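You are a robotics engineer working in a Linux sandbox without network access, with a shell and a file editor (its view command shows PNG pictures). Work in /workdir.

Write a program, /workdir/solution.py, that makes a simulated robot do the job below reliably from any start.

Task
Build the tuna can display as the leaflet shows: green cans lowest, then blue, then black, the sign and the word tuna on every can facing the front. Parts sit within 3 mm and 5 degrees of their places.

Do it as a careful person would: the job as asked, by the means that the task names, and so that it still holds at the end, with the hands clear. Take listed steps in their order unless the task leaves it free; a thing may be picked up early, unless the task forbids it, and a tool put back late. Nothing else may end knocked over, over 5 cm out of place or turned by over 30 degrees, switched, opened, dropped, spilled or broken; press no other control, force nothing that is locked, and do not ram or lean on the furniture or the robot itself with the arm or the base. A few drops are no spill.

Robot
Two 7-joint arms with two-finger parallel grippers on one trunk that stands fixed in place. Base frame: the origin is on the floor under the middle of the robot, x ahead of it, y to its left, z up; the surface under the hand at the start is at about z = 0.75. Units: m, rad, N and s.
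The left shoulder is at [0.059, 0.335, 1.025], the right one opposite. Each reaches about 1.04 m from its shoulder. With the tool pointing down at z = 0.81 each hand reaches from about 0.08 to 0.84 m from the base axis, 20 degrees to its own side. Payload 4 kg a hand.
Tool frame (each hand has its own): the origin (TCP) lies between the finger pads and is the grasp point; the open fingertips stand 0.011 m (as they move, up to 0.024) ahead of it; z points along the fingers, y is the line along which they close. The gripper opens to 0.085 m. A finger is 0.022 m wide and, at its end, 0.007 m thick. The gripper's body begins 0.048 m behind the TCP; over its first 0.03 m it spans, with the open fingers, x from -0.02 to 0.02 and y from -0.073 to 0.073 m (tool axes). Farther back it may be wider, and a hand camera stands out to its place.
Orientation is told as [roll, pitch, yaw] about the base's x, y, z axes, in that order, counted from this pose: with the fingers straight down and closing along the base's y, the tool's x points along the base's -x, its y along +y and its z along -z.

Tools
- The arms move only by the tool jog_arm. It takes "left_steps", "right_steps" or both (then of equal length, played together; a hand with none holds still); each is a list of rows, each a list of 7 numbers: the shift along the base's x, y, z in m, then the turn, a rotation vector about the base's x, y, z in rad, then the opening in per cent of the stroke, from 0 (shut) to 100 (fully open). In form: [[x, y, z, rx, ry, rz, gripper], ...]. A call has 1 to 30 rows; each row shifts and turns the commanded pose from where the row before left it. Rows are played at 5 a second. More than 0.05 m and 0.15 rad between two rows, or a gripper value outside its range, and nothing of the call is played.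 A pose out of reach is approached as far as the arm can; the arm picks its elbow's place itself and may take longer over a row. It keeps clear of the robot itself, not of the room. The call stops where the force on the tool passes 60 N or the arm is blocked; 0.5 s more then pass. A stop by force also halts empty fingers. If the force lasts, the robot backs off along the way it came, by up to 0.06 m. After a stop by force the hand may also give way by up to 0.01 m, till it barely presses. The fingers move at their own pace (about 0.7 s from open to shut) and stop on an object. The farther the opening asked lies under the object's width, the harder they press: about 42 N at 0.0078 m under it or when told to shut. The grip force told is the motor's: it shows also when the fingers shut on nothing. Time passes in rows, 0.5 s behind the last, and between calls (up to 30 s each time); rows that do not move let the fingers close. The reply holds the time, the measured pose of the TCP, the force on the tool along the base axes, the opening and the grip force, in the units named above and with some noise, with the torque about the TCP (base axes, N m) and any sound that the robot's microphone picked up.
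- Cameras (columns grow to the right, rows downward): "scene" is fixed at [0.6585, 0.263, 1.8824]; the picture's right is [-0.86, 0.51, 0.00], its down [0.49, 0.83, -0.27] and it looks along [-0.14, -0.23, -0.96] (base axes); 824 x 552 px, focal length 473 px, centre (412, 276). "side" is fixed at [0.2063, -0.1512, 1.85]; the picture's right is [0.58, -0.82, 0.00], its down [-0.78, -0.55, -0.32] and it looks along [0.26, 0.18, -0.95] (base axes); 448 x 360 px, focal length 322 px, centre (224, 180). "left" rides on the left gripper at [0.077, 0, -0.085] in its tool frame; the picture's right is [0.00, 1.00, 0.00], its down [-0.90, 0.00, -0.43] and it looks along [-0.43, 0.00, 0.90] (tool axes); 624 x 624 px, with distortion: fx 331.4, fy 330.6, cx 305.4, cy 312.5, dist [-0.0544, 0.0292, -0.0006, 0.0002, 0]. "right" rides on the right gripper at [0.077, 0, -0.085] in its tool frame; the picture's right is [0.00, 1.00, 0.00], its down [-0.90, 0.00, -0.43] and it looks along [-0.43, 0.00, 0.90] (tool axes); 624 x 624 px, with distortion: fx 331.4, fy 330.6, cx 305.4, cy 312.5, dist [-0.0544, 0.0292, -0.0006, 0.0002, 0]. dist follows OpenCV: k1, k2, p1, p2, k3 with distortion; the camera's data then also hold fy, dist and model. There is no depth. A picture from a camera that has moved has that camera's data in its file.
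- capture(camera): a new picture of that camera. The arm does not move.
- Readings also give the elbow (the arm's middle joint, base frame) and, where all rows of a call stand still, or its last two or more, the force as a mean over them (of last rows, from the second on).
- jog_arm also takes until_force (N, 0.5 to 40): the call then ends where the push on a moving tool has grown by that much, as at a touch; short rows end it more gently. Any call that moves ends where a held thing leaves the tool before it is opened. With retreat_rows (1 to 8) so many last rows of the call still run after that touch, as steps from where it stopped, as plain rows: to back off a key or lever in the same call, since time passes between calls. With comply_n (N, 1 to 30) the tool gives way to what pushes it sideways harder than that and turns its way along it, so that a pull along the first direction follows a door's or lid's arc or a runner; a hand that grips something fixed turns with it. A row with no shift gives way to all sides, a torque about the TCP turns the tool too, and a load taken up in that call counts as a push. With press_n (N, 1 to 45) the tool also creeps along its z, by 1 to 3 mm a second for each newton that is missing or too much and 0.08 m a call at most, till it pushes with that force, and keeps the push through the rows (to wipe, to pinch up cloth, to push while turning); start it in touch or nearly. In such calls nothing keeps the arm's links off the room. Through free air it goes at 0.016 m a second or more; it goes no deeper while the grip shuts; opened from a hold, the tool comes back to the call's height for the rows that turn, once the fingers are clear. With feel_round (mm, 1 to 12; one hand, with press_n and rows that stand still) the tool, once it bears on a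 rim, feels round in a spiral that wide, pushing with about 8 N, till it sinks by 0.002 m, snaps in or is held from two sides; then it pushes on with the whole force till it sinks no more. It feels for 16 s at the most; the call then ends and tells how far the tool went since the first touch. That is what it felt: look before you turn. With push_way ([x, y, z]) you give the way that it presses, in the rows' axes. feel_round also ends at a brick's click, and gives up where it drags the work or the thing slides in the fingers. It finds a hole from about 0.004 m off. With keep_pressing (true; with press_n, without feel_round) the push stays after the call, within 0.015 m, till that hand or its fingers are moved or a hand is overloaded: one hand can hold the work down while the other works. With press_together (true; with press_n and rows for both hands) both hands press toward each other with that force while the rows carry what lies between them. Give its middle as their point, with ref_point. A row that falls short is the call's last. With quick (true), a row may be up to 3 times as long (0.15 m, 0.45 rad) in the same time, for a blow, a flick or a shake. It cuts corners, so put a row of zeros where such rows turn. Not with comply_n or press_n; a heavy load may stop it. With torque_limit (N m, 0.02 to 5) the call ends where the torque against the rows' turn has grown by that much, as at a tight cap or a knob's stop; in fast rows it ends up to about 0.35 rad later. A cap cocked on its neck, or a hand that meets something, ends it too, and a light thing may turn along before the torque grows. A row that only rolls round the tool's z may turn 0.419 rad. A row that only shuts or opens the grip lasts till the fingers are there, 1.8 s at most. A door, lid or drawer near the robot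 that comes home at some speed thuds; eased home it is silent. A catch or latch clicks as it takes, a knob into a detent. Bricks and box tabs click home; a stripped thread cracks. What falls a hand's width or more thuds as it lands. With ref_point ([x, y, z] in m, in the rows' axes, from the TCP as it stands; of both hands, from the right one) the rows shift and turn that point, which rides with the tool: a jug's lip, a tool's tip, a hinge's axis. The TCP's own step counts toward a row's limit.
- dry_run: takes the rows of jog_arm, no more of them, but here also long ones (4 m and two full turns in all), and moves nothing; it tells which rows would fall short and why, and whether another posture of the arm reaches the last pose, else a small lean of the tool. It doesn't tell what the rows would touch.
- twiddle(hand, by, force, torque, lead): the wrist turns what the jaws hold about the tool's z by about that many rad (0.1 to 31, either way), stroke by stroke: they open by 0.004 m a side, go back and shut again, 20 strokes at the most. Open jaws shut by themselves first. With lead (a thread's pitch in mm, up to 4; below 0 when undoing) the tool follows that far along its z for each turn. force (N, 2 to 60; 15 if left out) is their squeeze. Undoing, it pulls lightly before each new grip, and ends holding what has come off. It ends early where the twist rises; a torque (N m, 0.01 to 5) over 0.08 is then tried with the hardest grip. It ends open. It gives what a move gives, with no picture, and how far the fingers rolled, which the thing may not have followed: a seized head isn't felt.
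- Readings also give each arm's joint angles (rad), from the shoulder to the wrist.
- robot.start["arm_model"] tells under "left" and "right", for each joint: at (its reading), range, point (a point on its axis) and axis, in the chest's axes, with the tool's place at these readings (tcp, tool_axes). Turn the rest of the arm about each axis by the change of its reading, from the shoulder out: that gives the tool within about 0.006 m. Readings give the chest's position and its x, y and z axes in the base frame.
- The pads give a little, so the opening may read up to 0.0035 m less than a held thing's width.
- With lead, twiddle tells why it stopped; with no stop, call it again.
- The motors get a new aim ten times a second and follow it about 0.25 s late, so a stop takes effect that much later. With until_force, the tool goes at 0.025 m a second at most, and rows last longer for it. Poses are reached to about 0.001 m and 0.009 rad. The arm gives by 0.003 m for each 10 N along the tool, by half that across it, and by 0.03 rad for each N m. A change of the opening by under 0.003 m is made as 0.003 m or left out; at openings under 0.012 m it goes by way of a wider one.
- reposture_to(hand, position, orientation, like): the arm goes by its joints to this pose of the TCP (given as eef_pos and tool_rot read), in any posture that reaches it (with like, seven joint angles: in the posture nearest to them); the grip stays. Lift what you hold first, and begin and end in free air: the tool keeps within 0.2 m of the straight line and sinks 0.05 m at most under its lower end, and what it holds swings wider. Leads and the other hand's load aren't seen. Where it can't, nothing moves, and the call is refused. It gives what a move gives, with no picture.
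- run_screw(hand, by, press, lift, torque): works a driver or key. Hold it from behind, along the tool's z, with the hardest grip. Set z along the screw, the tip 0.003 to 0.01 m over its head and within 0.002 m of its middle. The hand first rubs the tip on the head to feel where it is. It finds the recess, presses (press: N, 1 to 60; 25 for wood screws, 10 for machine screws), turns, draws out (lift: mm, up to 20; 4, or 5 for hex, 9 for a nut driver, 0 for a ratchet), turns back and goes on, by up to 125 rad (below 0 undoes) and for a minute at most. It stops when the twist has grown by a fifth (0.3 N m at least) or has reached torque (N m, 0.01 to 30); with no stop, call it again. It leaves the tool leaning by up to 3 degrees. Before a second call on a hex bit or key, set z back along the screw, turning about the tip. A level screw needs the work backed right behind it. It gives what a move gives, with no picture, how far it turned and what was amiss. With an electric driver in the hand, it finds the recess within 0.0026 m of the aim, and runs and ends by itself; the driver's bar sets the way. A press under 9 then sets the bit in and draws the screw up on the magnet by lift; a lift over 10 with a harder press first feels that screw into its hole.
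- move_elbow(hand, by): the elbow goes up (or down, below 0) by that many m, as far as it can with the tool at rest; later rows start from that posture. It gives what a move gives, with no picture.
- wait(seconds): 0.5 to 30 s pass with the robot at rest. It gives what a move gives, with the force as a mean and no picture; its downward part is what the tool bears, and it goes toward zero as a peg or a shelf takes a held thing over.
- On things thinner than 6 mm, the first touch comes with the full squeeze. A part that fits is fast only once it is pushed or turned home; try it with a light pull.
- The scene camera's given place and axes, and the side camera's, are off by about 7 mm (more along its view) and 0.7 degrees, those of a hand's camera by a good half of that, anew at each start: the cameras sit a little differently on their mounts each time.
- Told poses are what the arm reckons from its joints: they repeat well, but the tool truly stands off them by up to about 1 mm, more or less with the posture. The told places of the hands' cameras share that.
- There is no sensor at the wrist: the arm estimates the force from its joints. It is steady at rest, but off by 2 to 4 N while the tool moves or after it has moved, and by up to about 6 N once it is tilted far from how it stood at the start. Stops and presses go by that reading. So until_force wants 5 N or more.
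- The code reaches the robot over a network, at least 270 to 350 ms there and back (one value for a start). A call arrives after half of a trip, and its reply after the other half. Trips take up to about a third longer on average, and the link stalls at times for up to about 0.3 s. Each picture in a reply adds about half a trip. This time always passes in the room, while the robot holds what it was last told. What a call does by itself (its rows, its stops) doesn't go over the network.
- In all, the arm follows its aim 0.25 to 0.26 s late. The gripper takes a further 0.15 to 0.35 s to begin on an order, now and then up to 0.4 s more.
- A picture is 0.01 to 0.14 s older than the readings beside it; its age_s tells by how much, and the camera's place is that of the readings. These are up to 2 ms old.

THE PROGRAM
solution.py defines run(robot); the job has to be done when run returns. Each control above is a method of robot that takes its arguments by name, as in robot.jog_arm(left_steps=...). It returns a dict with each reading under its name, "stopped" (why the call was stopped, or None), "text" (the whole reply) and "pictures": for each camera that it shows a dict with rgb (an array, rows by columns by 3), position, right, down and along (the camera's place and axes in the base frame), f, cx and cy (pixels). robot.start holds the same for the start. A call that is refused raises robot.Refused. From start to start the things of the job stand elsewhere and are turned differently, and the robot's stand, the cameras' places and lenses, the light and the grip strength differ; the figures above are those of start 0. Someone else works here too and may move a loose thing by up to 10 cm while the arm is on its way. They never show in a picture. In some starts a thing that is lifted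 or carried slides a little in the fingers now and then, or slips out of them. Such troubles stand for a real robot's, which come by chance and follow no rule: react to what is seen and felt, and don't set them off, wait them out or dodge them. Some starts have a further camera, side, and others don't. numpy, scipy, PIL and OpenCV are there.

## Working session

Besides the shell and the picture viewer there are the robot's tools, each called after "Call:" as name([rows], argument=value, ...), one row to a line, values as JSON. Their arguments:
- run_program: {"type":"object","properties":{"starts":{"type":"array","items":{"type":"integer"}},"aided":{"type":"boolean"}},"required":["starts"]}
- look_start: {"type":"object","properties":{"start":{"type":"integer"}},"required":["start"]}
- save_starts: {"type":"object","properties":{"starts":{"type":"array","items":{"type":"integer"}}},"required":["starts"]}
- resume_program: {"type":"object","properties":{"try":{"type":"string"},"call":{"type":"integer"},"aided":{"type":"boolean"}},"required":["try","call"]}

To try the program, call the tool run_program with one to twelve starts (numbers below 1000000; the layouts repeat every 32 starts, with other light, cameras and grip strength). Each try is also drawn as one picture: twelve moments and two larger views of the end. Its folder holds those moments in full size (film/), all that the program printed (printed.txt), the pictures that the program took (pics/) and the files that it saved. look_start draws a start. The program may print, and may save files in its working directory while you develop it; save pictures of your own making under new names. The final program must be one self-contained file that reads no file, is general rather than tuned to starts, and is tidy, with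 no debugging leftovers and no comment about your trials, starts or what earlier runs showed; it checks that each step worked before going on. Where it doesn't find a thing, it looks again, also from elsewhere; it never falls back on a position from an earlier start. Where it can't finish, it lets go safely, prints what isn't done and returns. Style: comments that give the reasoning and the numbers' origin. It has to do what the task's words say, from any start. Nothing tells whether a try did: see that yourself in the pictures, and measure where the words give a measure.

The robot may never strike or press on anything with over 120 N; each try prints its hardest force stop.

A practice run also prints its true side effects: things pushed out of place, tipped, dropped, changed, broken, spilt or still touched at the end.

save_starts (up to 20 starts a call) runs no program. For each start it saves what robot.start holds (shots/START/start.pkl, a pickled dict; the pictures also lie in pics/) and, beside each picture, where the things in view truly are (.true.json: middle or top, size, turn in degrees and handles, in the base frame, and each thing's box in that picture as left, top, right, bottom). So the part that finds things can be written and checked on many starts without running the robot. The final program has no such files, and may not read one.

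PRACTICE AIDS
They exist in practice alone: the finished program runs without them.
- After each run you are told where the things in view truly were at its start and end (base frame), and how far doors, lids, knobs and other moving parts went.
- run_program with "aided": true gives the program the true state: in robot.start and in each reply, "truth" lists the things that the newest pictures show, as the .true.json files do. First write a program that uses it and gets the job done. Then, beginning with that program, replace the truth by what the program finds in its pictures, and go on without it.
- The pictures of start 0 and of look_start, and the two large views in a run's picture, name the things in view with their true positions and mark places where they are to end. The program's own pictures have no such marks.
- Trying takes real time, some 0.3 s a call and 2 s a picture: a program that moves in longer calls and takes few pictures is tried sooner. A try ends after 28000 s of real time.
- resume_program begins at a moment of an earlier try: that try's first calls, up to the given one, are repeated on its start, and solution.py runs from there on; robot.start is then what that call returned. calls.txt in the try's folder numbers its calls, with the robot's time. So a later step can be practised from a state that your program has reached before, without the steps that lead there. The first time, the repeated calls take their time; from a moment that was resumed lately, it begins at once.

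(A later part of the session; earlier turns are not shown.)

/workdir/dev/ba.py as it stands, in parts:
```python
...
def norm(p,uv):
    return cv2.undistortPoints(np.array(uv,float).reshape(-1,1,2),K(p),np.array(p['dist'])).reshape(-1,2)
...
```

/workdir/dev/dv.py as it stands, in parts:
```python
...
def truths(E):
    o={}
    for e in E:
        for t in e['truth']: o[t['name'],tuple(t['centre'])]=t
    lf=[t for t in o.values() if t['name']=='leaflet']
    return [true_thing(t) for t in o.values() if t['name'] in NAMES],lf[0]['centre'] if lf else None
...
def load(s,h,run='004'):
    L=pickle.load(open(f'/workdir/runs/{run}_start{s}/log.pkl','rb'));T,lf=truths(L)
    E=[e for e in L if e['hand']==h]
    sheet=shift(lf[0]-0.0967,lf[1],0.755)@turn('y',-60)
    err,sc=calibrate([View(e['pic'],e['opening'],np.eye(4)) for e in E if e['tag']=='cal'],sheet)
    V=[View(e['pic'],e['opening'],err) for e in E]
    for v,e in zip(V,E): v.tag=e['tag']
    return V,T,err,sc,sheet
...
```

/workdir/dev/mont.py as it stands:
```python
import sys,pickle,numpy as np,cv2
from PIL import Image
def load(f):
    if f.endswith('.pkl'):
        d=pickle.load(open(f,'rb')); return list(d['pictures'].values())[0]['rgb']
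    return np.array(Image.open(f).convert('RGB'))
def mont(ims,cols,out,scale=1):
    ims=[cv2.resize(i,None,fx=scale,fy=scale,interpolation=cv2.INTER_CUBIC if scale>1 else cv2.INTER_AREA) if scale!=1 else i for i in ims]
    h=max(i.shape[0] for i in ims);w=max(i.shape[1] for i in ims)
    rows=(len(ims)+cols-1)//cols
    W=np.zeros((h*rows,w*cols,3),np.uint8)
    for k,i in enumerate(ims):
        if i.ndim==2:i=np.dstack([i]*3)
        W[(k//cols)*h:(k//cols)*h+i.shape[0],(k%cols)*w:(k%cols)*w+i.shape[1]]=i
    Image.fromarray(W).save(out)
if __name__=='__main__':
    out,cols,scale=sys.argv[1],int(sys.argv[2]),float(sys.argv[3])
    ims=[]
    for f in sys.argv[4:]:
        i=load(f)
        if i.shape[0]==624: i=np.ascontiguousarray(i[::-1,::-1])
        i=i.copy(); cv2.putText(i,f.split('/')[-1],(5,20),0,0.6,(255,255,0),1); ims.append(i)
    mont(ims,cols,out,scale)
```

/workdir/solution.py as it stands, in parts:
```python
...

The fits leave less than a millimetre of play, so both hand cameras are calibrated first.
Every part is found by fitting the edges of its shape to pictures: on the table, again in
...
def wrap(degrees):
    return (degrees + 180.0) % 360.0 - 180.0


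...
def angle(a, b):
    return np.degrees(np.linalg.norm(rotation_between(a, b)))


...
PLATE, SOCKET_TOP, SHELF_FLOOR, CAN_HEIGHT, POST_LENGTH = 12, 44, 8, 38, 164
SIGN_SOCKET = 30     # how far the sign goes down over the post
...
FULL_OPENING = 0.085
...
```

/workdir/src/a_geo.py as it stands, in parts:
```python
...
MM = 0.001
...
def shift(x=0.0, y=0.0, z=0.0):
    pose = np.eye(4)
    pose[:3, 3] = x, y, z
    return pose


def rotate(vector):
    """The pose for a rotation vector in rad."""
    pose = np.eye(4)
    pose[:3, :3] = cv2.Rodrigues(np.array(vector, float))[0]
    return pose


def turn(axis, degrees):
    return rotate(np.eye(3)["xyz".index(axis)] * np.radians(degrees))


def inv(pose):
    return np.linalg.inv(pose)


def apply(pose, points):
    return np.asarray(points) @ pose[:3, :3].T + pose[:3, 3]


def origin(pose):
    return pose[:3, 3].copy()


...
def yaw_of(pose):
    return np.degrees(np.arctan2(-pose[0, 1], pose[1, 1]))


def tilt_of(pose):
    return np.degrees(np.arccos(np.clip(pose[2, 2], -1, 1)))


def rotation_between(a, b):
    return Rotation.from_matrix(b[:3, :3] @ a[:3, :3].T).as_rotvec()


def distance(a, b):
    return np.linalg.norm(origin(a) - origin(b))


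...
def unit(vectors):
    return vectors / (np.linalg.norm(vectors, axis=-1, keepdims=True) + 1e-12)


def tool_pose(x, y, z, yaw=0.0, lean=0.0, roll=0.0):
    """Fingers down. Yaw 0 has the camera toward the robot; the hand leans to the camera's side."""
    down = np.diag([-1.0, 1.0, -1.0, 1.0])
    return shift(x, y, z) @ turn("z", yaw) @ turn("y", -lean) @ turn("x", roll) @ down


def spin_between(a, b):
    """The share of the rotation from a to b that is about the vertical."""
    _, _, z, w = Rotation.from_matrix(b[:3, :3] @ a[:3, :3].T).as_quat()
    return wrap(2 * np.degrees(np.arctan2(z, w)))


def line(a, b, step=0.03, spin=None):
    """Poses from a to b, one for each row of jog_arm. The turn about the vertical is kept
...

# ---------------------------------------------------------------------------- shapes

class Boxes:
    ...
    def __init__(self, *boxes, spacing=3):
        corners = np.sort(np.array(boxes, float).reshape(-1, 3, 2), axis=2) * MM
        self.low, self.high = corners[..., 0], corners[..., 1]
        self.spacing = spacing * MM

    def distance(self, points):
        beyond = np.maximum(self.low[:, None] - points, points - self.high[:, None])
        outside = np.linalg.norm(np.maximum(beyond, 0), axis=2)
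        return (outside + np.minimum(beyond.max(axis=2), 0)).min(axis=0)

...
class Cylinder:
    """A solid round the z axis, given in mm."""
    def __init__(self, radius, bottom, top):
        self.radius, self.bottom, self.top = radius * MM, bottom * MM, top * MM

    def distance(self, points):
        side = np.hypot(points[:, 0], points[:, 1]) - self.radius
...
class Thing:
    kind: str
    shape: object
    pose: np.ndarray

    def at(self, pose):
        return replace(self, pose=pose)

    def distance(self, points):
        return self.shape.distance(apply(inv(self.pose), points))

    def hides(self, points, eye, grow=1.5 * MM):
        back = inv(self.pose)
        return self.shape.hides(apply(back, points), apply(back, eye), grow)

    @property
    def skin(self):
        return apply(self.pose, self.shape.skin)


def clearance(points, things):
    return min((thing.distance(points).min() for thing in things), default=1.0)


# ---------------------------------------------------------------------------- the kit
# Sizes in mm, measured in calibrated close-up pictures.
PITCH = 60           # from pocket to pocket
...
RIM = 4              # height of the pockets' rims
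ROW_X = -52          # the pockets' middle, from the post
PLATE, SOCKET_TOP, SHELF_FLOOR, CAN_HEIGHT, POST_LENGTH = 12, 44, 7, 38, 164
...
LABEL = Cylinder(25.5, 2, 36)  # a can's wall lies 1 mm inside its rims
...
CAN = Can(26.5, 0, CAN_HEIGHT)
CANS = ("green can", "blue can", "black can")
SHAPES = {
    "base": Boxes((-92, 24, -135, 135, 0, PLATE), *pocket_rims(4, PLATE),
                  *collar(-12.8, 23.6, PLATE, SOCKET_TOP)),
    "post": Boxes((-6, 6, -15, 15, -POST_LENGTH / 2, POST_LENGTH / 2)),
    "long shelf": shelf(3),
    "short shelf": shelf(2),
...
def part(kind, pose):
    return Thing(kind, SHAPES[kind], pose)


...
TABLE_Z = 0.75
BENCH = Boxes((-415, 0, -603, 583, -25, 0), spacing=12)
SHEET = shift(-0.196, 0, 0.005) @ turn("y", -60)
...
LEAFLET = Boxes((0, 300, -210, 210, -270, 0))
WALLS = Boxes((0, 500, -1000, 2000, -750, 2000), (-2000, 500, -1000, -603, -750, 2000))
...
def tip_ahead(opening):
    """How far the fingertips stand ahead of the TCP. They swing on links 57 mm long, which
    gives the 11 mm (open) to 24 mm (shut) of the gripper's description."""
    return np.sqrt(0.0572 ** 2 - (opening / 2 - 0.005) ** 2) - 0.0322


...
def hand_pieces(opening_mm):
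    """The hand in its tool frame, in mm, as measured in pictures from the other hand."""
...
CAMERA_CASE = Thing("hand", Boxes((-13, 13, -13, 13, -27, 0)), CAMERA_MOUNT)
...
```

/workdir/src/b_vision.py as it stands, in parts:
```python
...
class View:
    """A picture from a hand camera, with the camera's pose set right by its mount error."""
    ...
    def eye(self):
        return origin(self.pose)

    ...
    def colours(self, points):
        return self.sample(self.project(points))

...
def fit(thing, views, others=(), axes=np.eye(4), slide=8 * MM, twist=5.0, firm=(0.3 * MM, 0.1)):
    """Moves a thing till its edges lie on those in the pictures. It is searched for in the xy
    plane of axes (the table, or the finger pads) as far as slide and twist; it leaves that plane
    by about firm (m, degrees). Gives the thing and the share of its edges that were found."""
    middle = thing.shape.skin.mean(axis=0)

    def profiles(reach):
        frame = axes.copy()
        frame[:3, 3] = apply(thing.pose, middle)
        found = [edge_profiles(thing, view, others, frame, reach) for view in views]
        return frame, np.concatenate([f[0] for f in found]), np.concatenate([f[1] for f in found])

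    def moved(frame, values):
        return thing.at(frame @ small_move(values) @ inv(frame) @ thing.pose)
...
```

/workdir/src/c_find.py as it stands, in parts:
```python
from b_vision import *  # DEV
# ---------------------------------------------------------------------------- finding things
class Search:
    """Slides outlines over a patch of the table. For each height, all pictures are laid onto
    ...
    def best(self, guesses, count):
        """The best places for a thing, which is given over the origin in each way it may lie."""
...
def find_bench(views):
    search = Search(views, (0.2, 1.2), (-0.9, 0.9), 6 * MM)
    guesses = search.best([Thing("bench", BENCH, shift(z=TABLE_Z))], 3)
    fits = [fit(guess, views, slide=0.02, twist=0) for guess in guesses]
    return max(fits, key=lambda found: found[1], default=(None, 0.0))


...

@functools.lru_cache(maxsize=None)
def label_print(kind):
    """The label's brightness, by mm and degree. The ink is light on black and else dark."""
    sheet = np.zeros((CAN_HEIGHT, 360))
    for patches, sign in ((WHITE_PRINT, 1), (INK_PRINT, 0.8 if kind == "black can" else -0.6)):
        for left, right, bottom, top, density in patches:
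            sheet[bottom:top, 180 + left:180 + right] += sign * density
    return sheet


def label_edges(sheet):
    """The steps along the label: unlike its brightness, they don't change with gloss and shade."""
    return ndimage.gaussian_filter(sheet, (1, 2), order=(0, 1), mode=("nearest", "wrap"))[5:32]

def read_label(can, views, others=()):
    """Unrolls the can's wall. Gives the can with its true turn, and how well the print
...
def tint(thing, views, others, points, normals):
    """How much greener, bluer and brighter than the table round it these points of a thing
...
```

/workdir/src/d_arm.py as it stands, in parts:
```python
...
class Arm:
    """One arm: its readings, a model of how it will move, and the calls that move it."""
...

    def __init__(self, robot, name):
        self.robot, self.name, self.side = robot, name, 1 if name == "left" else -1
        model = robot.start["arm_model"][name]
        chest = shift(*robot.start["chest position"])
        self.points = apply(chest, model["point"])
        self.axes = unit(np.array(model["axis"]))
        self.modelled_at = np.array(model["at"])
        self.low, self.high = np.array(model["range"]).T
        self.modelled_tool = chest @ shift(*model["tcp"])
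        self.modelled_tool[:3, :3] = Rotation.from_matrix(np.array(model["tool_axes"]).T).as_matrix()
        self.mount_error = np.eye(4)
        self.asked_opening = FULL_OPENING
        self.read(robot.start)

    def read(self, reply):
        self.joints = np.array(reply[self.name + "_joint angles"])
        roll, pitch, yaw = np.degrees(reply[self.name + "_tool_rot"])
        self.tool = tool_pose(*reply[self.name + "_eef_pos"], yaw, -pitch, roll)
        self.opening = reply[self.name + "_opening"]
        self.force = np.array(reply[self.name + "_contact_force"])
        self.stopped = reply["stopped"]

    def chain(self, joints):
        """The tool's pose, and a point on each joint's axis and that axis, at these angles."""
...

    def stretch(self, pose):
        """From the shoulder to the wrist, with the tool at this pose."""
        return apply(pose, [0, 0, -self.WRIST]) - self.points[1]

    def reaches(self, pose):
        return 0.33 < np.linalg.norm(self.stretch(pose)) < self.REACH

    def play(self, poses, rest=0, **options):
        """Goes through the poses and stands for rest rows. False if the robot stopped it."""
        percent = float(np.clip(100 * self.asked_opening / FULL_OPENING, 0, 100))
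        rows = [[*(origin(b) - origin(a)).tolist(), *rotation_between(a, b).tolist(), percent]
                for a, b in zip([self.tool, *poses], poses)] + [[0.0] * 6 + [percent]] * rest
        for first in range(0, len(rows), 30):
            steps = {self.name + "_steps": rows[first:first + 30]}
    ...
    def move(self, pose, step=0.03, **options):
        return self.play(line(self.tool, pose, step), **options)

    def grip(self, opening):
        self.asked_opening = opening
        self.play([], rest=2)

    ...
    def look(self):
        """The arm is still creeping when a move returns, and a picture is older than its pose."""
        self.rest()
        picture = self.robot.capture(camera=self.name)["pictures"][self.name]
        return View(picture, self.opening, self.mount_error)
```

```bash
cd /workdir
cat >> src/c_find.py <<'E'
def recognise(thing, views, others):
    """Checks a fitted shape by its colours. Gives the part as it truly stands, or None. The
    limits lie midway between the tints of the parts and that of the bare table, which is 0."""
    if thing.kind in CANS:
        wall = LABEL.wall(np.arange(0, 6.3, 0.1), np.arange(5, 32, 3)[:, None] * MM).reshape(-1, 3)
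        green, blue, _ = tint(thing, views, others, wall, unit(wall * [1, 1, 0]))
        kind = "green can" if green > 0.05 else "blue can" if blue > 0.16 else "black can"
        upright, match = read_label(part(kind, thing.pose), views, others)
        flipped, other = read_label(part(kind, thing.pose @ FLIPPED_CAN), views, others)
        return None if max(match, other) < 0.4 else flipped if other > match + 0.1 else upright
    skin = thing.shape.skin
    inner = 0.8 * skin + 0.2 * skin.mean(axis=0)
    if thing.kind == "sign":  # cream in front and blue on all other sides
        front, back = (tint(thing, views, others, inner * [0, 1, 1] + [side * 12 * MM, 0, 0],
                            np.array([side, 0, 0])) for side in (-1, 1))
        top = tint(thing, views, others, inner * [1, 1, 0] + [0, 0, 50 * MM], np.array([0, 0, 1]))
        reverse = front[1] > 0.25 if front.any() else back[1] < 0.25
        return thing.at(thing.pose @ turn("z", 180 * reverse)) if top[1] > 0.2 else None
    _, blue, light = tint(thing, views, others, inner, thing.pose[2, :3])
    fitting = {"post": blue < -0.15, "base": blue > 0.25}.get(thing.kind, light > -0.1)
    return thing if fitting else None


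def resting(kind, yaw):
    """The pose of a part that lies on the table as it was laid out: only the post lies flat."""
    flat = shift(z=6 * MM) @ turn("y", 90) if kind == "post" else np.eye(4)
    return shift(z=TABLE_Z) @ turn("z", yaw) @ flat


def overlap(thing, others):
    return clearance(thing.skin, others) < -2 * MM or any(
        clearance(other.skin, [thing]) < -2 * MM for other in others if other.kind in SHAPES)


GOOD_FIT = 0.5  # true parts show 0.6 to 0.85 of their edges


def find_parts(search, kind, count, known):
    """Up to count parts of this shape that aren't among the known things, the clearest first."""
    round_ = kind in CANS
    yaws = [0] if round_ else range(0, 180 if kind in ("post", "sign") else 360, 4)
    guesses = search.best([part(kind, resting(kind, yaw)) for yaw in yaws], count + len(known) + 4)
    guesses = [guess for guess in guesses if not overlap(guess, known)][:count + 4]
    fits = [fit(guess, search.views, known, slide=4 * MM, twist=0 if round_ else 3) for guess in guesses]
    found = []
    for thing, quality in sorted(fits, key=lambda pair: -pair[1]):
        if len(found) < count and quality > GOOD_FIT and not overlap(thing, found):
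            nearby = [other for other, q in fits if q > GOOD_FIT and not overlap(other, [thing])]
            thing = recognise(thing, search.views, known + nearby)
            found += [thing] if thing else []
    return found


E
python3 - <<'E'
s=open('src/a_geo.py').read()
a=s.index("def spin_between");b=s.index("# ---------------------------------------------------------------------------- shapes")
s=s[:a]+'''def line(a, b, step=0.03, level=False, laps=0):
    """Poses from a to b, one for each row of jog_arm. The spin about the tool's own axis (or,
    to keep a load level, about the vertical) is kept apart from the rest of the rotation, so
    that whole laps can be added to it: the wrist may have to go the long way round."""
    axis = np.array([0.0, 0.0, -1.0]) if level else a[:3, 2]
    *vector, scalar = Rotation.from_rotvec(rotation_between(a, b)).as_quat()
    spin = 2 * np.arctan2(axis @ vector, scalar) + 2 * np.pi * laps
    rest = rotation_between(a, rotate(-spin * axis) @ b)
    swept = abs(spin) + np.linalg.norm(rest)
    rows = int(np.ceil(max(distance(a, b) / step, swept / 0.14, 1)))  # a row may turn 0.15 rad
    poses = []
    for s in np.arange(1, rows + 1) / rows:
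        ahead = s * spin if level else spin
        pose = rotate(ahead * axis) @ rotate(s * rest) @ rotate((s * spin - ahead) * axis) @ a
        pose[:3, 3] = (1 - s) * origin(a) + s * origin(b)
        poses.append(pose)
    return poses


'''+s[b:]
a=s.index("def clearance");b=s.index("# ---------------------------------------------------------------------------- the kit")
s=s[:a]+'''def clearance(points, things, margins=0.0, enough=0.06):
    """The smallest gap between the things and the points, each grown by its margin."""
    gap, margins = enough, np.broadcast_to(margins, len(points))
    for thing in things:
        local = (points - thing.pose[:3, 3]) @ thing.pose[:3, :3]
        centre, radius = thing.shape.ball
        offsets = local - centre
        near = np.einsum("ij,ij->i", offsets, offsets) < (radius + max(gap, 0) + margins) ** 2
        if near.any():
            gap = min(gap, (thing.shape.distance(local[near]) - margins[near]).min())
    return gap


'''+s[b:]
s=s.replace('''        self.spacing = spacing * MM
''','''        self.spacing = spacing * MM
        low, high = self.low.min(axis=0), self.high.max(axis=0)
        self.ball = (low + high) / 2, np.linalg.norm(high - low) / 2
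''').replace('''radius * MM, bottom * MM, top * MM
''','''radius * MM, bottom * MM, top * MM
        self.ball = np.array([0, 0, bottom + top]) * MM / 2, np.hypot(radius, (top - bottom) / 2) * MM
''').replace('''CANS = ("green''','''FLIPPED_CAN = shift(z=CAN_HEIGHT * MM) @ turn("x", 180)
CANS = ("green''').replace('''    def distance(self, points):
        return self.shape.distance(apply(inv(self.pose), points))

''','').replace('''    @property
    def skin(self):
        return apply(self.pose, self.shape.skin)
''','''    @property
    def skin(self):
        return apply(self.pose, self.shape.skin)

    @property
    def middle(self):
        return apply(self.pose, self.shape.ball[0])
''')
a=s.index("@functools.lru_cache(maxsize=None)\ndef hand_skin")
s=s[:a]+'''@functools.lru_cache(maxsize=None)
def hand_skin(opening_mm):
    """Points on the hand, and a margin for each: 1 mm at the fingertips, 15 mm at the wrist."""
    points = np.concatenate([piece.skin for piece in hand_pieces(opening_mm) + [CAMERA_CASE]])
    return points, MM + 0.04 * (tip_ahead(opening_mm * MM) - points[:, 2])


def hand_clearance(tool, opening, things, enough=0.02):
    points, margins = hand_skin(round(opening / MM))
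    return clearance(apply(tool, points), things, margins, enough)


'''
open('src/a_geo.py','w').write(s)
s=open('src/b_vision.py').read()
s=s.replace("    middle = thing.shape.skin.mean(axis=0)\n","").replace("apply(thing.pose, middle)","thing.middle")
open('src/b_vision.py','w').write(s)
E
sed -i 's/from b_vision import \*  # DEV/from c_find import *  # DEV/' src/d_arm.py
cat > src/e_plan.py <<'E'
from d_arm import *  # DEV
# ---------------------------------------------------------------------------- planning

@dataclass
class Grip:
    """The tool's pose in a part's frame: as the hand goes for it, and once it is held."""
    before: np.ndarray
    held: np.ndarray
    width: float
    opening: float
    cost: float


@functools.lru_cache(maxsize=None)
def grips(kind):
    """All ways to hold a part. A hand that leans to its camera's side sees the part's foot and
    its place best, and keeps clear of the post; those grips cost least."""

    def grip(spot, width, yaw, lean, depth, cost, spare=16):
        """The fingertips stand depth mm beyond that spot of the part."""
        pose = tool_pose(*np.multiply(spot, MM), yaw, lean) @ shift(z=depth * MM - tip_ahead(width * MM))
        return Grip(pose, pose, width * MM, (width + spare) * MM, cost)

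    def to_table(height, lean):
        """The depth that leaves a leaning pad's lower corner 1.5 mm over the table."""
        lean = np.radians(abs(lean))
        return (height - 1.5 - 11 * np.sin(lean)) / np.cos(lean)

    if kind in CANS:  # the fingertips end 3 mm or more above the pockets' rims
        return [grip((0, 0, 24), 53, yaw, lean, 14, abs(lean - 18) / 20, spare=12)
                for yaw in range(0, 360, 15) for lean in (-45, -12, 0, 10, 18, 28, 45)]
    if kind == "post":  # either end may go down and either face to the front
        ways = [grip((0, 0, z), 30, 0, lean, to_table(6, 90 - lean), abs(lean - 48) / 20 + abs(z) / 60)
                for z in (-25, 0, 25, 50) for lean in (40, 48, 56, 65, 80)]
        return [replace(way, before=turn("x", a) @ turn("z", b) @ way.held)
                for way in ways for a in (0, 180) for b in (0, 180)]
    if kind == "sign":
        ways = [grip((0, 0, 36), 24, yaw, lean, 16, abs(lean - 25) / 30, spare=24)
                for yaw in (90, 270) for lean in (-30, -15, 0, 15, 25, 35, 45)]
        # Close to the wall the hand has to lean out: shutting, the fingers tip the sign to them.
        tips = [(shift(side * 12 * MM) @ turn("y", side * tip) @ shift(-side * 12 * MM), tip)
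                for side in (-1, 1) for tip in (10, 20, 30)]
        return ways + [replace(way, before=tipped @ way.held, opening=(48 + tip) * MM,
                               cost=way.cost + tip / 20) for way in ways for tipped, tip in tips]
    by_tab = [grip((-5, 0, 6), 46, yaw, lean, to_table(6, lean), abs(lean - 25) / 30)
              for yaw in (0, 180) for lean in (-12, 0, 12, 20, 28, 35, 42)]
    by_tray = [grip((ROW_X, y, 6), 58.6, yaw, lean, to_table(6, lean), 1 + abs(lean - 15) / 30, spare=12)
               for y in (-45, 45) for yaw in (90, 270) for lean in (-25, -12, 0, 12, 25)]
    return by_tab + by_tray


@dataclass
class Place:
    """Where a part is to go: its pose on a support, and how far it slides down into that."""
    support: Thing
    offset: np.ndarray
    depth: float = 0.0

    def pose(self, height=0.0):
        return shift(z=height) @ self.support.pose @ self.offset


@dataclass
class Plan:
    arm: Arm
    thing: Thing
    grip: Grip
    place: Place


APPROACH = 0.08  # the open hand comes and goes this far along its own axis
LIFT = 0.055     # lifts a part over the cans
HOVER = 0.02     # over the mouth of its place


class Scene:
    """What stands where, and the planning of moves through it."""

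    def __init__(self, arms, bench):
        self.arms, self.bench = arms, bench
        self.loose, self.built = [], []

    @property
    def leaflet(self):
        return Thing("leaflet", LEAFLET, self.bench.pose @ SHEET)

    def besides(self, *things):
        """All that stands on the bench but these."""
        return [self.leaflet] + [other for other in self.built + self.loose if other not in things]

    def obstacles(self, arm, *besides):
        idle = [Thing("hand", Cylinder(100, -355, 25), other.tool) for other in self.arms if other is not arm]
        return [Thing("walls", WALLS, self.bench.pose), *idle, *self.besides(*besides)]

    def follow(self, arm, joints, poses):
        """The joint angles at the end of a path, or None if the elbow would get near a wall."""
        postures = None if joints is None else arm.follow(joints, poses)
        if postures is None:
            return None
        elbows = np.array([arm.chain(posture)[1][3] for posture in [joints, *postures]])
        gaps = WALLS.distance(apply(inv(self.bench.pose), elbows))
        return postures[-1] if gaps.min() > min(0.085, gaps[0] - 0.003) else None

    def routes(self, start, end, loaded):
        """Ways from start to end, low and direct ones first: up, toward the robot, across while
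        turning, and down again."""
        level = loaded and abs(tilt_of(start @ loaded.pose) - tilt_of(end @ loaded.pose)) < 45
        if not loaded:
            yield [line(start, end, laps=laps) for laps in (0, 1, -1)]
        for rise, room, across in itertools.product((0, 0.04, 0.09, 0.16), (0, 0.2, 0.33), (1, 0, 2)):
            z = max(start[2, 3], end[2, 3]) + rise
            vias = [pose.copy() for pose in (start, start, end, end)]
            for via in vias:
                via[2, 3] = z
            for via in vias[1:3]:
                via[0, 3] = min(via[0, 3], self.bench.pose[0, 3] - room)
                via[1, 3] = (start, via, end)[across][1, 3]
            lead = line(start, vias[0]) + line(vias[0], vias[1])
            tail = line(vias[2], vias[3]) + line(vias[3], end)
            yield [lead + line(vias[1], vias[2], level=level, laps=laps) + tail for laps in (0, 1, -1)]

    def route(self, arm, joints, start, end, opening, thing=None, load=None):
        """A free path for the hand and the joint angles at its end, or None twice. If thing is
        carried, load is that thing in the tool's frame."""
        if joints is None:
            return None, None
        obstacles = [self.bench, *self.obstacles(arm, thing)]

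        def gap(pose):
            carried = clearance(apply(pose, load.skin), obstacles, enough=0.01) if load else 1
            return min(hand_clearance(pose, opening, obstacles, 0.01), carried)

        needed = min(0.008, gap(start) - 0.5 * MM, gap(end) - 0.5 * MM)
        for paths in self.routes(start, end, load):
            for path in sorted(paths, key=len)[:2]:
                if not arm.may_spin(joints, [start, *path]):
                    continue
                if all(gap(pose) > needed for pose in path[::4]):
                    after = self.follow(arm, joints, path)
                    if after is not None and all(gap(pose) > needed for pose in path):
                        return path, after
        return None, None

    def room_to_pick(self, arm, thing, pose, grip):
        """The smallest gap while the hand comes, shuts and lifts; below 0 if it can't."""
        tool = pose @ grip.before
        stages = [(tool, grip.opening), (tool, grip.width), (tool @ shift(z=-0.03), grip.opening),
                  (tool @ shift(z=-APPROACH), grip.opening), (shift(z=LIFT) @ tool, grip.width)]
        return self.room(arm, thing, stages)

    def room_to_place(self, arm, thing, place, grip):
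        tool, opening = place.pose() @ grip.held, grip.width + RELEASE
        stages = [(tool @ shift(z=-back), opening) for back in (0, 0.03, APPROACH)]
        stages += [(shift(z=z) @ tool, grip.width) for z in np.linspace(0, place.depth + HOVER, 3)]
        return self.room(arm, thing, stages)

    def room(self, arm, thing, stages):
        if not all(arm.reaches(tool) and tool[2, 2] < -0.3 for tool, _ in stages):
            return -1.0
        gap, obstacles = 0.008, self.obstacles(arm, thing)
        for tool, opening in stages:
            gap = hand_clearance(tool, opening, obstacles, gap)
            if gap < 0 or hand_clearance(tool, opening, [self.bench], 0) < -MM:
                return -1.0
        return gap

    def options(self, arm, thing, pose, place):
        """The grips that have room at both ends, with their costs."""
        for grip in grips(thing.kind):
            here = self.room_to_pick(arm, thing, pose, grip)
            there = self.room_to_place(arm, thing, place, grip) if here >= 0 else -1
            if there >= 0:
                yield grip.cost - (here + there) / 0.005, grip

    def feasible(self, plan):
        """Plays the whole transfer through on the arm's model."""
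        arm, thing, grip, place = plan.arm, plan.thing, plan.grip, plan.place
        pick, put = thing.pose @ grip.before, place.pose() @ grip.held
        near, lifted = pick @ shift(z=-APPROACH), shift(z=LIFT) @ pick
        over = shift(z=place.depth + HOVER) @ put
        _, joints = self.route(arm, arm.joints, arm.tool, near, grip.opening)
        joints = self.follow(arm, joints, line(near, pick) + line(pick, lifted))
        _, joints = self.route(arm, joints, lifted, over, grip.width, thing, thing.at(inv(grip.held)))
        return self.follow(arm, joints, line(over, put) + line(put, put @ shift(z=-APPROACH))) is not None

    def plan(self, arm, thing, place):
        ranked = sorted(self.options(arm, thing, thing.pose, place), key=lambda option: option[0])
        plans = (Plan(arm, thing, grip, place) for _, grip in ranked[:8])
        return next(filter(self.feasible, plans), None)

    def free_places(self, arm, thing, yaws):
        """Spots on the table with room for the fingers all round, the handiest first."""
        spots = itertools.product(np.arange(-0.36, -0.08, 0.04), np.arange(0.2, 0.52, 0.05))
        for x, y in sorted(spots, key=lambda spot: np.hypot(spot[0] + 0.26, spot[1] - 0.3)):
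            for yaw in yaws:
                rest = thing.at(resting(thing.kind, yaw))
                spot = apply(self.bench.pose, [x, arm.side * y, 0]) - rest.middle
                rest.pose = shift(*spot[:2]) @ rest.pose
                on_bench = BENCH.distance(apply(inv(self.bench.pose), rest.skin) * [1, 1, 0]).max() <= 0
                if on_bench and clearance(rest.skin, self.obstacles(arm, thing)) > 0.02:
                    yield Place(self.bench, inv(self.bench.pose) @ rest.pose)

    def plan_stopover(self, arm, thing, goal):
        """A move to a spot on the table from where a new grip takes the thing to its goal."""
        yaws = yaw_of(goal.pose()) + arm.side * np.array([20, -20, 70, -70])
        for place in itertools.islice(self.free_places(arm, thing, yaws), 60):
            if any(self.options(arm, thing, place.pose(), goal)):
                plan = self.plan(arm, thing, place)
                if plan:
                    return plan
        return None

    def choose(self, kind, goal):
        """The next move toward having a part of this kind at the goal, or None."""
        things = sorted((thing for thing in self.loose if thing.kind == kind),
                        key=lambda thing: distance(thing.pose, goal.pose()))
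        for planner, nearer in itertools.product((self.plan, self.plan_stopover), (True, False)):
            for thing, arm in itertools.product(things, self.arms):
                if (arm.side * (thing.middle[1] - self.bench.pose[1, 3]) > 0) == nearer:
                    plan = planner(arm, thing, goal)
                    if plan:
                        return plan
        return None


RELEASE = 0.008  # by how much the fingers open to let go: 4 mm a side fits between the cans


E
python3 - <<'E'
s=open('/workdir/src/d_arm.py').read()
s=s.replace('''    def stretch(self, pose):
        """From the shoulder to the wrist, with the tool at this pose."""
        return apply(pose, [0, 0, -self.WRIST]) - self.points[1]

    def reaches(self, pose):
        return 0.33 < np.linalg.norm(self.stretch(pose)) < self.REACH
''','''    def reaches(self, pose):
        return 0.28 < np.linalg.norm(apply(pose, [0, 0, -self.WRIST]) - self.points[1]) < self.REACH

    def may_spin(self, joints, poses):
        """A quick test before follow: the path is in reach and doesn't wind the wrist far too far."""
        spin = sum(np.arctan2(b[:3, 0] @ a[:3, 1], b[:3, 0] @ a[:3, 0]) for a, b in zip(poses, poses[1:]))
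        sense = self.axes[6] @ self.modelled_tool[:3, 2]
        return abs(joints[6] + sense * spin) < self.high[6] + 2 and all(map(self.reaches, poses[1:]))
''')
open('/workdir/src/d_arm.py','w').write(s)
E
cat > dev/fake.py <<'E'
import sys; sys.path.insert(0,'/workdir/src')
from dv import *
from e_plan import *
import json,glob
class R: pass
def layout(s):
    r=R();r.start=pickle.load(open(f'/workdir/shots/{s}/start.pkl','rb'))
    T,lf=truths([{'truth':json.load(open(f))['things']} for f in glob.glob(f'/workdir/shots/{s}/pics/*.true.json')])
    base=[t for t in T if t.kind=='base'][0]
    if lf: B=Thing('bench',BENCH,shift(lf[0]+.0995,lf[1],.75))
    else: B,_=find_bench([View(r.start['pictures'][h],0.085,np.eye(4)) for h in('left','right')])
    arms=[Arm(r,'left'),Arm(r,'right')]
    S=Scene(arms,B);S.built=[base];S.loose=[t for t in T if t is not base]
    return S
def park(a):
    a.tool=tool_pose(0.36,a.side*0.33,1.08,a.side*20,20)
    q=np.array([0,0.1,0,1.6,0,1.2,2.7]);a.joints=a.follow(q,line(a.chain(q)[0],a.tool))[-1]
def describe(p):
    z=-p[:3,2];return f'yaw{yaw_of(p):.0f} lean{np.degrees(np.arccos(z[2])):.0f}@{np.degrees(np.arctan2(z[1],z[0])):.0f}'
def sim(s,verbose=False):
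    S=layout(s);base=S.built[0];out=[]
    for a in S.arms: park(a)
    def install(kind,goal):
        t0=time.time();legs=0
        if not any(t.kind==kind for t in S.loose):
            out.append(kind+' absent');t=part(kind,goal.pose());S.built.append(t);return t
        for k in range(4):
            p=S.choose(kind,goal)
            if p is None: break
            a,t,g=p.arm,p.thing,p.grip
            pick,put=t.pose@g.before,p.place.pose()@g.held;near,lifted=pick@shift(z=-APPROACH),shift(z=LIFT)@pick;over=shift(z=p.place.depth+HOVER)@put
            p1,j=S.route(a,a.joints,a.tool,near,g.opening);j1=S.follow(a,j,line(near,pick));j=S.follow(a,j1,line(pick,lifted))
            p2,j=S.route(a,j,lifted,over,g.width,t,t.at(inv(g.held)));j2=S.follow(a,j,line(over,put))
            Q=a.follow(a.joints,p1+line(near,pick)+line(pick,lifted)+p2+line(over,put))
            if verbose: print(kind,a.name,describe(pick),'->',describe(put),len(p1),len(p2),f'zmax {max(x[2,3] for x in p2):.2f} gaps {S.room_to_pick(a,t,t.pose,g)*1e3:.0f} {S.room_to_place(a,t,p.place,g)*1e3:.0f} q6min {abs(Q[:,5]).min():.2f}',j1[2:],j2[2:])
            t.pose=p.place.pose();legs+=1
            a.tool=put@shift(z=-APPROACH);a.joints=S.follow(a,j2,line(put,a.tool))
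            park(a)
            if p.place is goal: break
        else: p=None
        if p is None: t=[t for t in S.loose if t.kind==kind][0];t.pose=goal.pose()
        out.append(f"{kind[:3]}:{legs if p else 'FAIL'}({time.time()-t0:.0f})")
        S.loose.remove(t);S.built.append(t);return t
    post=install('post',Place(base,shift(z=(PLATE+82)*MM),0.032))
    sup,floor,z=base,PLATE,PLATE
    for kind,n,sh in (('green can',4,'long shelf'),('blue can',3,'short shelf'),('black can',2,None)):
        for y in sorted((np.arange(n)-(n-1)/2)*PITCH,key=abs): install(kind,Place(sup,shift(ROW_X*MM,y*MM,floor*MM),RIM*MM))
        z+=38
        if sh: sup=install(sh,Place(base,shift(z=z*MM),(176-z)*MM));floor=7;z+=7
    install('sign',Place(base,shift(z=0.146),0.03))
    print(s,*out,flush=True)
if __name__=='__main__':
    for s in sys.argv[1:]: sim(int(s),len(sys.argv)<=3)
E
cd dev && time python3 fake.py 0
```

```text
post right yaw169 lean42@169 -> yaw-6 lean48@174 25 29 zmax 0.91 gaps 8 8 q6min 0.00 [ 0.07  1.89  0.01 -0.34 -0.09] [ 0.66  1.81 -2.15 -0.29 -1.99]
green can left yaw86 lean18@-94 -> yaw54 lean18@-126 11 17 zmax 0.88 gaps 8 3 q6min 0.85 [-0.12  1.7   0.51  0.85  0.81] [-0.25  1.26  0.59  1.08  1.07]
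green can left yaw-91 lean18@89 -> yaw-66 lean18@114 36 11 zmax 0.84 gaps 8 3 q6min 0.61 [ 0.3   1.47 -0.69  0.95 -1.07] [ 0.35  1.73 -0.86  0.61 -1.68]
green can left yaw38 lean18@-142 -> yaw54 lean18@-126 10 21 zmax 0.88 gaps 8 3 q6min 0.29 [0.08 2.02 0.63 0.29 1.76] [-0.06  1.07  0.39  1.15  1.16]
green can left yaw-63 lean18@117 -> yaw-66 lean18@114 39 13 zmax 0.84 gaps 8 3 q6min 0.61 [ 0.37  1.51 -0.81  0.87 -1.28] [ 0.32  1.78 -0.86  0.61 -1.55]
long shelf left yaw1 lean35@-179 -> yaw-6 lean35@174 15 22 zmax 0.97 gaps 8 6 q6min 0.04 [-0.05  1.56  0.23  0.04  2.98] [0.45 1.86 0.57 0.1  1.94]
blue can right yaw-97 lean18@83 -> yaw-6 lean18@174 13 16 zmax 0.86 gaps 8 2 q6min 0.84 [-0.1   1.55  0.41  0.97  0.72] [-0.46  1.51  0.8   0.84  1.71]
blue can right yaw-147 lean18@33 -> yaw114 lean18@-66 20 17 zmax 0.86 gaps 8 3 q6min 1.04 [0.09 1.53 0.06 1.06 0.34] [ 0.31  1.43 -0.63  1.06 -1.13]
blue can right yaw-11 lean18@169 -> yaw-66 lean18@114 9 29 zmax 0.90 gaps 8 3 q6min 0.07 [0.03 2.13 0.09 0.07 2.98] [0.33 0.81 0.   1.39 1.22]
short shelf right yaw-0 lean28@-180 -> yaw-6 lean28@174 15 21 zmax 0.97 gaps 8 6 q6min 0.25 [-0.07  1.5   0.26  0.25  2.88] [0.13 1.55 0.49 0.62 1.91]
black can right yaw96 lean18@-84 -> yaw54 lean18@-126 35 14 zmax 0.91 gaps 8 3 q6min 0.74 [ 0.29  1.4  -0.66  0.99 -1.07] [ 0.53  1.66 -0.69  0.74 -2.18]
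black can right yaw-70 lean18@110 -> yaw-66 lean18@114 11 23 zmax 0.95 gaps 8 3 q6min 0.73 [0.01 1.58 0.46 0.73 1.4 ] [-0.12  0.9   0.38  1.43  1.07]
sign right yaw95 lean38@-132 -> yaw84 lean25@-96 35 25 zmax 0.99 gaps 8 4 q6min 0.64 [ 0.23  1.16 -1.12  0.85 -0.46] [ 0.43  1.3  -0.77  1.11 -1.65]
0 pos:1(1) gre:1(3) gre:1(2) gre:1(2) gre:1(2) lon:1(1) blu:1(2) blu:1(2) blu:1(2) sho:1(0) bla:1(2) bla:1(3) sig:1(1)
real	0m23.699s
user	0m23.135s
sys	0m0.636s
```

```bash
cd /workdir && (cd dev && python3 fake.py 1 2 3 4 5 6 7 8 9 10 11 12 13 14 15 > fake.out 2>&1 &) ; cat > src/f_job.py <<'E'
from e_plan import *  # DEV
# ---------------------------------------------------------------------------- the job

class Mishap(Exception):
    """A step didn't work; it is tried again after a fresh look."""


class Stuck(Exception):
    """The job can't go on."""


# Tool poses (x and y from the bench's origin, z, yaw, lean) for the left hand; the right one
# mirrors them. Calibrating needs the leaflet seen from many directions.
LEAFLET_VIEWS = [(-.30, .10, .98, -10, 25), (-.30, -.02, .90, 15, 25), (-.29, .04, .92, 55, 15),
                 (-.29, .06, .90, 100, 0), (-.30, .03, .93, 150, -20), (-.32, .08, .89, 10, 5)]
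TABLE_VIEWS = [(-.36, .26, .93, 10, 20), (-.28, .27, 1.0, 15, 5), (-.27, .40, .98, 25, 5),
               (-.20, .36, .95, 20, 15)]
MORE_TABLE_VIEWS = [(-.27, .30, .93, 70, 10), (-.25, .38, .95, 120, -10), (-.38, .38, .90, 20, 10)]


class Job:
    def __init__(self, robot):
        self.robot = robot
        self.arms = [Arm(robot, "left"), Arm(robot, "right")]
        self.scene = None
        self.carried = None  # the plan whose part is in the fingers

    # ------------------------------------------------------------------------ getting about

    def travel(self, arm, pose):
        """Along a planned free path. False if there is none."""
        thing = self.carried.thing if self.carried and self.carried.arm is arm else None
        load = thing and thing.at(inv(self.carried.grip.held))
        opening = arm.opening if thing else arm.asked_opening
        path, _ = self.scene.route(arm, arm.joints, arm.tool, pose, opening, thing, load)
        if path is None:
            note("no route", arm.name, pose)  # DEV
            return False
        if not arm.play(path) or distance(arm.tool, pose) > 0.01 or angle(arm.tool, pose) > 4:
            raise Mishap(f"the {arm.name} arm didn't arrive ({arm.stopped})")
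        if abs(arm.joints - _).max() > 0.25: note("joints differ", arm.joints, _)  # DEV
        return True

    def park(self, arm):
        """Out of the other arm's way, and back to the posture that the joints drift away from."""
        if distance(arm.tool, arm.home) > 0.02 and not self.travel(arm, arm.home):
            unturned = tool_pose(*origin(arm.home), yaw_of(arm.tool))
            if not self.travel(arm, unturned):
                raise Mishap(f"the {arm.name} arm has no free way back")
        arm.straighten()

    def call(self, arm):
        """Leaves the bench to this arm."""
        for other in self.arms:
            if other is not arm:
                self.park(other)

    def tour(self, arm, spots):
        self.call(arm)
        arm.asked_opening = FULL_OPENING
        poses = [self.scene.bench.pose @ tool_pose(x, arm.side * y, z - TABLE_Z, arm.side * yaw, lean)
                 for x, y, z, yaw, lean in spots]
        return [arm.look() for pose in poses if self.travel(arm, pose)]

    # ------------------------------------------------------------------------ looking round

    def get_ready(self):
        views = [View(self.robot.start["pictures"][arm.name], arm.opening, np.eye(4)) for arm in self.arms]
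        for arm in self.arms:
            arm.straighten()
        for _ in range(2):
            views += [arm.look() for arm in self.arms]
            bench, quality = find_bench(views)
            note("bench", quality, bench)  # DEV
            if quality > 0.3:
                break
            for arm in self.arms:
                arm.move(shift(0.05, -0.08 * arm.side, 0.05) @ arm.tool)
        else:
            raise Stuck("the bench isn't to be seen")
        self.scene = Scene(self.arms, bench)
        views = [view for arm in self.arms for view in self.calibrate(arm)]
        x, y, _ = origin(bench.pose)
        search = Search(views, (x - 0.43, x - 0.15), (y - 0.3, y + 0.3), 2 * MM)
        self.scene.built = find_parts(search, "base", 1, [])
        note("base", *self.scene.built)  # DEV
        if not self.scene.built:
            raise Stuck("the display's base isn't to be seen")
        views = [view for arm in self.arms for view in self.survey(arm)]
        self.scene.bench, _ = fit(bench, views, self.scene.besides(), slide=0.02, twist=0, firm=(1e-5, 1e-3))
        note("bench", _, self.scene.bench)  # DEV

    def calibrate(self, arm):
        views = []
        for rise in (0, 0.03):
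            views += self.tour(arm, np.add(LEAFLET_VIEWS, [0, rise, rise, 0, 0]))
            for _ in range(2):  # the second round matches better, as it starts from the first
                arm.mount_error, scatter = calibrate(views, self.scene.leaflet.pose)
                for view in views:
                    view.pose = view.told @ arm.mount_error
            note("calibrated", len(views), scatter * 1000)  # DEV
            if scatter < 0.4 * MM:
                return views
        raise Stuck(f"the {arm.name} camera can't be calibrated")

    def survey(self, arm, spots=TABLE_VIEWS):
        """Finds anew what lies on this arm's half of the bench."""
        scene = self.scene
        views = self.tour(arm, spots)
        x, y, _ = origin(scene.bench.pose)
        search = Search(views, (x - 0.44, x + 0.02), sorted([y - 0.1 * arm.side, y + 0.62 * arm.side]),
                        2 * MM, [scene.leaflet])
        scene.loose = [thing for thing in scene.loose if arm.side * (thing.middle[1] - y) < 0]
        for kinds, count in ((CANS, 9), (["post"], 1), (["long shelf"], 1), (["short shelf"], 1), (["sign"], 1)):
            count -= sum(thing.kind in kinds for thing in scene.besides())
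            if count > 0:
                scene.loose += find_parts(search, kinds[0], count, scene.besides())
        note("survey", *[t for t in scene.loose if arm.side * (t.middle[1] - y) > 0])  # DEV
        return views

    def refit(self, thing, views, slide=6 * MM, **options):
        """A thing fitted anew near where it was, with the fit's quality."""
        others = self.scene.besides(thing)
        found, quality = fit(thing, views, others, slide=slide, twist=0 if thing.kind in CANS else 4, **options)
        if thing.kind in CANS:
            turned, match = read_label(found, views, others)
            found = turned if match > 0.55 else found
        return found, quality

    # ------------------------------------------------------------------------ picking up

    def pick(self, plan):
        """Comes nearer in steps and looks at each, since someone may move the part meanwhile."""
        arm, thing, grip = plan.arm, plan.thing, plan.grip
        planned = thing.pose
        arm.asked_opening = grip.opening
        if not self.travel(arm, planned @ grip.before @ shift(z=-APPROACH)):
            raise Mishap(f"no free way to the {thing.kind}")
        for back in (0.04, 0.0, None):
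            found, quality = self.refit(thing, [arm.look()])
            note("pick", back, quality, found)  # DEV
            if quality < 0.4 or distance(found.pose, planned) > 6 * MM or angle(found.pose, planned) > 8:
                raise Mishap(f"the {thing.kind} isn't as it was")
            thing.pose = found.pose
            if back is not None and not arm.move(thing.pose @ grip.before @ shift(z=-back), 5 * MM, until_force=8):
                raise Mishap(f"the fingers met something beside the {thing.kind}")
        arm.grip(0)
        note("gripped", arm.opening * 1000, arm.force)  # DEV
        if abs(arm.opening - grip.width) > 4 * MM:
            raise Mishap(f"the fingers didn't get the {thing.kind}")
        self.carried = plan
        if not arm.move(shift(z=LIFT) @ arm.tool, 0.015):
            raise Mishap(f"the {thing.kind} didn't come up ({arm.stopped})")

    # ------------------------------------------------------------------------ putting down

    def measure(self, plan):
        """Fits the part in the fingers and its support to one picture, so that the camera's
        errors cancel. Gives the part's pose in the tool's frame."""
        arm, thing, support = plan.arm, plan.thing, plan.place.support
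        view = arm.look()
        thing.pose = arm.tool @ plan.grip.held
        others = self.scene.besides(thing)
        found, quality = fit(thing, [view], others, arm.tool @ turn("x", 90), slide=6 * MM, twist=8, firm=(0.5 * MM, 0.4))
        note("held", quality, found, inv(thing.pose) @ found.pose)  # DEV
        if quality < 0.3:
            raise Mishap(f"the {thing.kind} has shifted too far in the fingers")
        if thing.kind in CANS:
            turned, match = read_label(found, [view], others)
            found = turned if match > 0.55 and angle(turned.pose, found.pose) < 8 else found
        thing.pose = found.pose
        plan.grip = replace(plan.grip, held=inv(thing.pose) @ arm.tool)
        if support is not self.scene.bench:
            found, quality = self.refit(support, [view], 3 * MM)
            note("support", quality, found)  # DEV
            if quality < 0.3:
                raise Mishap(f"the {support.kind} isn't as it was")
            support.pose = found.pose

    def put(self, plan):
        arm, thing, place = plan.arm, plan.thing, plan.place
        if not self.travel(arm, place.pose(place.depth + HOVER) @ plan.grip.held):
            raise Mishap(f"no free way for the {thing.kind}")
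        self.measure(plan)
        for _ in range(4):
            arm.move(place.pose(place.depth + 0.012) @ plan.grip.held, 5 * MM, until_force=8)
            arm.move(place.pose(place.depth + 3 * MM) @ plan.grip.held, 3 * MM, until_force=8)
            self.measure(plan)
            miss = inv(place.pose(place.depth + 3 * MM)) @ thing.pose
            note("miss", miss)  # DEV
            if np.linalg.norm(miss[:2, 3]) < 0.4 * MM:
                break
        arm.move(place.pose(-MM) @ plan.grip.held, 2 * MM, until_force=8)
        arm.rest()
        thing.pose = arm.tool @ inv(plan.grip.held)
        note("down", arm.stopped, arm.force, inv(place.pose()) @ thing.pose)  # DEV
        self.let_go(arm)
        found, quality = self.refit(thing, [arm.look()], firm=(2 * MM, 2))
        note("after", quality, found, inv(place.pose()) @ found.pose)  # DEV
        thing.pose = place.pose()

    def let_go(self, arm):
        arm.grip(min(arm.opening + RELEASE, FULL_OPENING))
        self.carried = None
        arm.move(arm.tool @ shift(z=-APPROACH), 0.015)

    # ------------------------------------------------------------------------ the steps

    def install(self, kind, goal):
        for _ in range(3):
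            plan = self.scene.choose(kind, goal)
            if plan is None:
                raise Stuck(f"no way to bring a {kind}")
            note("PLAN", kind, plan.arm.name, plan.place is goal)  # DEV
            try:
                self.call(plan.arm)
                self.pick(plan)
                self.put(plan)
            except Mishap as mishap:
                print(mishap)
                if self.carried:
                    raise Stuck("dev")
                self.let_go(plan.arm)
                self.survey(plan.arm)
                continue
            if plan.place is goal:
                self.scene.loose.remove(plan.thing)
                self.scene.built.append(plan.thing)
                return plan.thing
        raise Stuck(f"the {kind} won't go to its place")

    def build(self):
        self.get_ready()
        tier = base = self.scene.built[0]
        post = self.install("post", Place(base, shift(z=(PLATE + POST_LENGTH / 2) * MM), (SOCKET_TOP - PLATE) * MM))
        floor, free = PLATE, POST_LENGTH
        for kind, count, shelf_kind in zip(CANS, (4, 3, 2), ("long shelf", "short shelf", None)):
            for y in sorted((np.arange(count) - (count - 1) / 2) * PITCH, key=abs):
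                self.install(kind, Place(tier, shift(ROW_X * MM, y * MM, floor * MM), RIM * MM))
            free -= CAN_HEIGHT
            if shelf_kind:
                tier = self.install(shelf_kind, Place(post, shift(z=(POST_LENGTH / 2 - free) * MM), free * MM))
                floor, free = SHELF_FLOOR, free - SHELF_FLOOR
        self.install("sign", Place(post, shift(z=(POST_LENGTH / 2 - SIGN_SOCKET) * MM), SIGN_SOCKET * MM))


def run(robot):
    job = Job(robot)
    try:
        job.build()
    except Stuck as reason:
        print("Not done:", reason)
E
python3 - <<'E'
s=open('/workdir/src/d_arm.py').read()
s=s.replace('''        self.mount_error = np.eye(4)
''','''        self.home = tool_pose(0.36, 0.33 * self.side, 1.08, 20 * self.side, 20)
        self.mount_error = np.eye(4)
''').replace('''    def grip(self''','''    def straighten(self):
        """From high above the bench: to the home pose with the elbow up and the wrist unwound."""
        if distance(self.tool, self.home) > 0.02 or abs(self.joints - self.POSTURE).max() > 0.6:
            self.read(self.robot.reposture_to(hand=self.name, position=origin(self.home).tolist(),
                                              orientation=[0.0, 0.0, np.radians(yaw_of(self.home))],
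                                              like=self.POSTURE))

    def grip(self''').replace("1.08, 20 * self.side, 20)","1.08, 20 * self.side)").replace('''
    def __init__(self, robot''','''    POSTURE = [0.0, -0.1, 0.0, 1.8, 0.0, 1.4, 2.8]  # the joints at home

    def __init__(self, robot''')
open('/workdir/src/d_arm.py','w').write(s)
E
cat > dev/hook.py <<'E'


# ---- dev hook
import pickle, time, traceback
NAMES={'display base':'base','display post':'post','small sweet corn can':'green can','small spring water can':'blue can','small hot pepper can':'black can','long shelf':'long shelf','short shelf':'short shelf','display sign':'sign'}
class Rec:
    def __init__(s,r): s._r=r; s.start=r.start; s.Refused=r.Refused; s.n=0; s.pic=0; s.truth=r.start.get('truth'); s.last=r.start; s.log=[]; s.all=[]
    def __getattr__(s,n):
        def f(**k):
            r=getattr(s._r,n)(**k); s.n+=1
            if n=='capture':
                s.truth=r.get('truth'); s.pic=s.n; s.all=(s.all+[s.truth])[-6:]
                s.log.append(('pic',s.n,k['camera'],{a:b for a,b in r['pictures'][k['camera']].items() if a!='rgb'},s.last[k['camera']+'_opening'],s.truth))
            else:
                s.last=r
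                if r['stopped'] and 'until_force' not in k: print('   STOP',s.n,r['stopped'])
                ex={a:b for a,b in r.items() if not a.startswith(('left_','right_','chest')) and a not in('text','truth','pictures','stopped','t','taken')}
                if ex: print('   EXTRA',s.n,str(ex)[:300])
            return r
        return f
def fmt(v,d=1): return '['+' '.join(f'{x:.{d}f}' for x in v)+']'
def note(*a):
    out=[]
    for x in a:
        if isinstance(x,Thing):
            tr=sum(REC.all,[]) if a[0] in('survey','base') and REC.truth is not None else REC.truth
            T=[t for t in tr or [] if NAMES.get(t['name'])==x.kind]
            if T:
                t=min(T,key=lambda t:np.linalg.norm(t['centre']-x.middle));dy=wrap(yaw_of(x.pose)-t['yaw']-90)
                if x.kind=='post': dy=wrap(2*dy)/2
                out.append(f"{x.kind} err{fmt((x.middle-t['centre'])*1000)} {dy:.1f}d"+(f" tilt{t['tilt']}" if t['tilt']%90 else ''))
            else: out.append(f'{x.kind}@{fmt(x.middle*1000)} {yaw_of(x.pose):.1f}d')
        elif isinstance(x,np.ndarray) and x.shape==(4,4): out.append(fmt(origin(x)*1000)+fmt(np.degrees(rotation_between(np.eye(4),x))))
        elif isinstance(x,np.ndarray): out.append(fmt(x,2 if len(x)==7 else 1))
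        elif isinstance(x,(float,np.floating)): out.append(f'{x:.2f}')
        else: out.append(str(x)[:150])
    print(f"{REC.n}/{REC.pic} t{REC.last['t']:.0f}",*out)
    if JOB and JOB[0].scene:
        S=JOB[0].scene
        REC.log.append(('state',REC.n,a[0],S.bench.pose,[(t.kind,t.pose) for t in S.built],[(t.kind,t.pose) for t in S.loose],[(r.mount_error,r.tool,r.joints) for r in S.arms],[(x.kind,x.pose) for x in a if isinstance(x,Thing)]))
_run=run;JOB=[];_init=Job.__init__
def _i(self,robot): _init(self,robot); JOB[:]=[self]
Job.__init__=_i
def run(robot):
    global REC
    REC=Rec(robot)
    try: _run(REC)
    except Exception: traceback.print_exc()
    finally:
        pickle.dump(REC.log,open('log.pkl','wb'))
        open('notes.txt','w').write(''.join(LINES)); _print(''.join(l for l in LINES if not l[0].isdigit())[-600:],'calls',REC.n,'t',REC.last['t'])
_print=print;LINES=[]
def print(*a): LINES.append(' '.join(map(str,a))+'\n')
E
cat > dev/build.py <<'E'
import sys,re,glob
def cat(dev):
    return ''.join(''.join(l for l in open(f) if '# DEV' not in l or (dev and not l.startswith('from '))) for f in sorted(glob.glob('/workdir/src/*.py')))
if __name__=='__main__':
    extra=sys.argv[1:]
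    open('/workdir/solution.py','w').write(cat(False) if extra==['final'] else cat(True)+''.join(open(f).read() for f in ['/workdir/dev/hook.py']+extra))
E
python3 dev/build.py; cd dev; python3 -c "
from fake import *
S=layout(0)
for a in S.arms:
    q=np.array(a.POSTURE);print(a.follow(q,line(a.chain(q)[0],a.home))[-1])
"
```

```text
[-0.   -0.02  0.    1.78  0.    1.39  2.8 ]
[-0.   -0.02  0.    1.78  0.    1.39  2.8 ]
```

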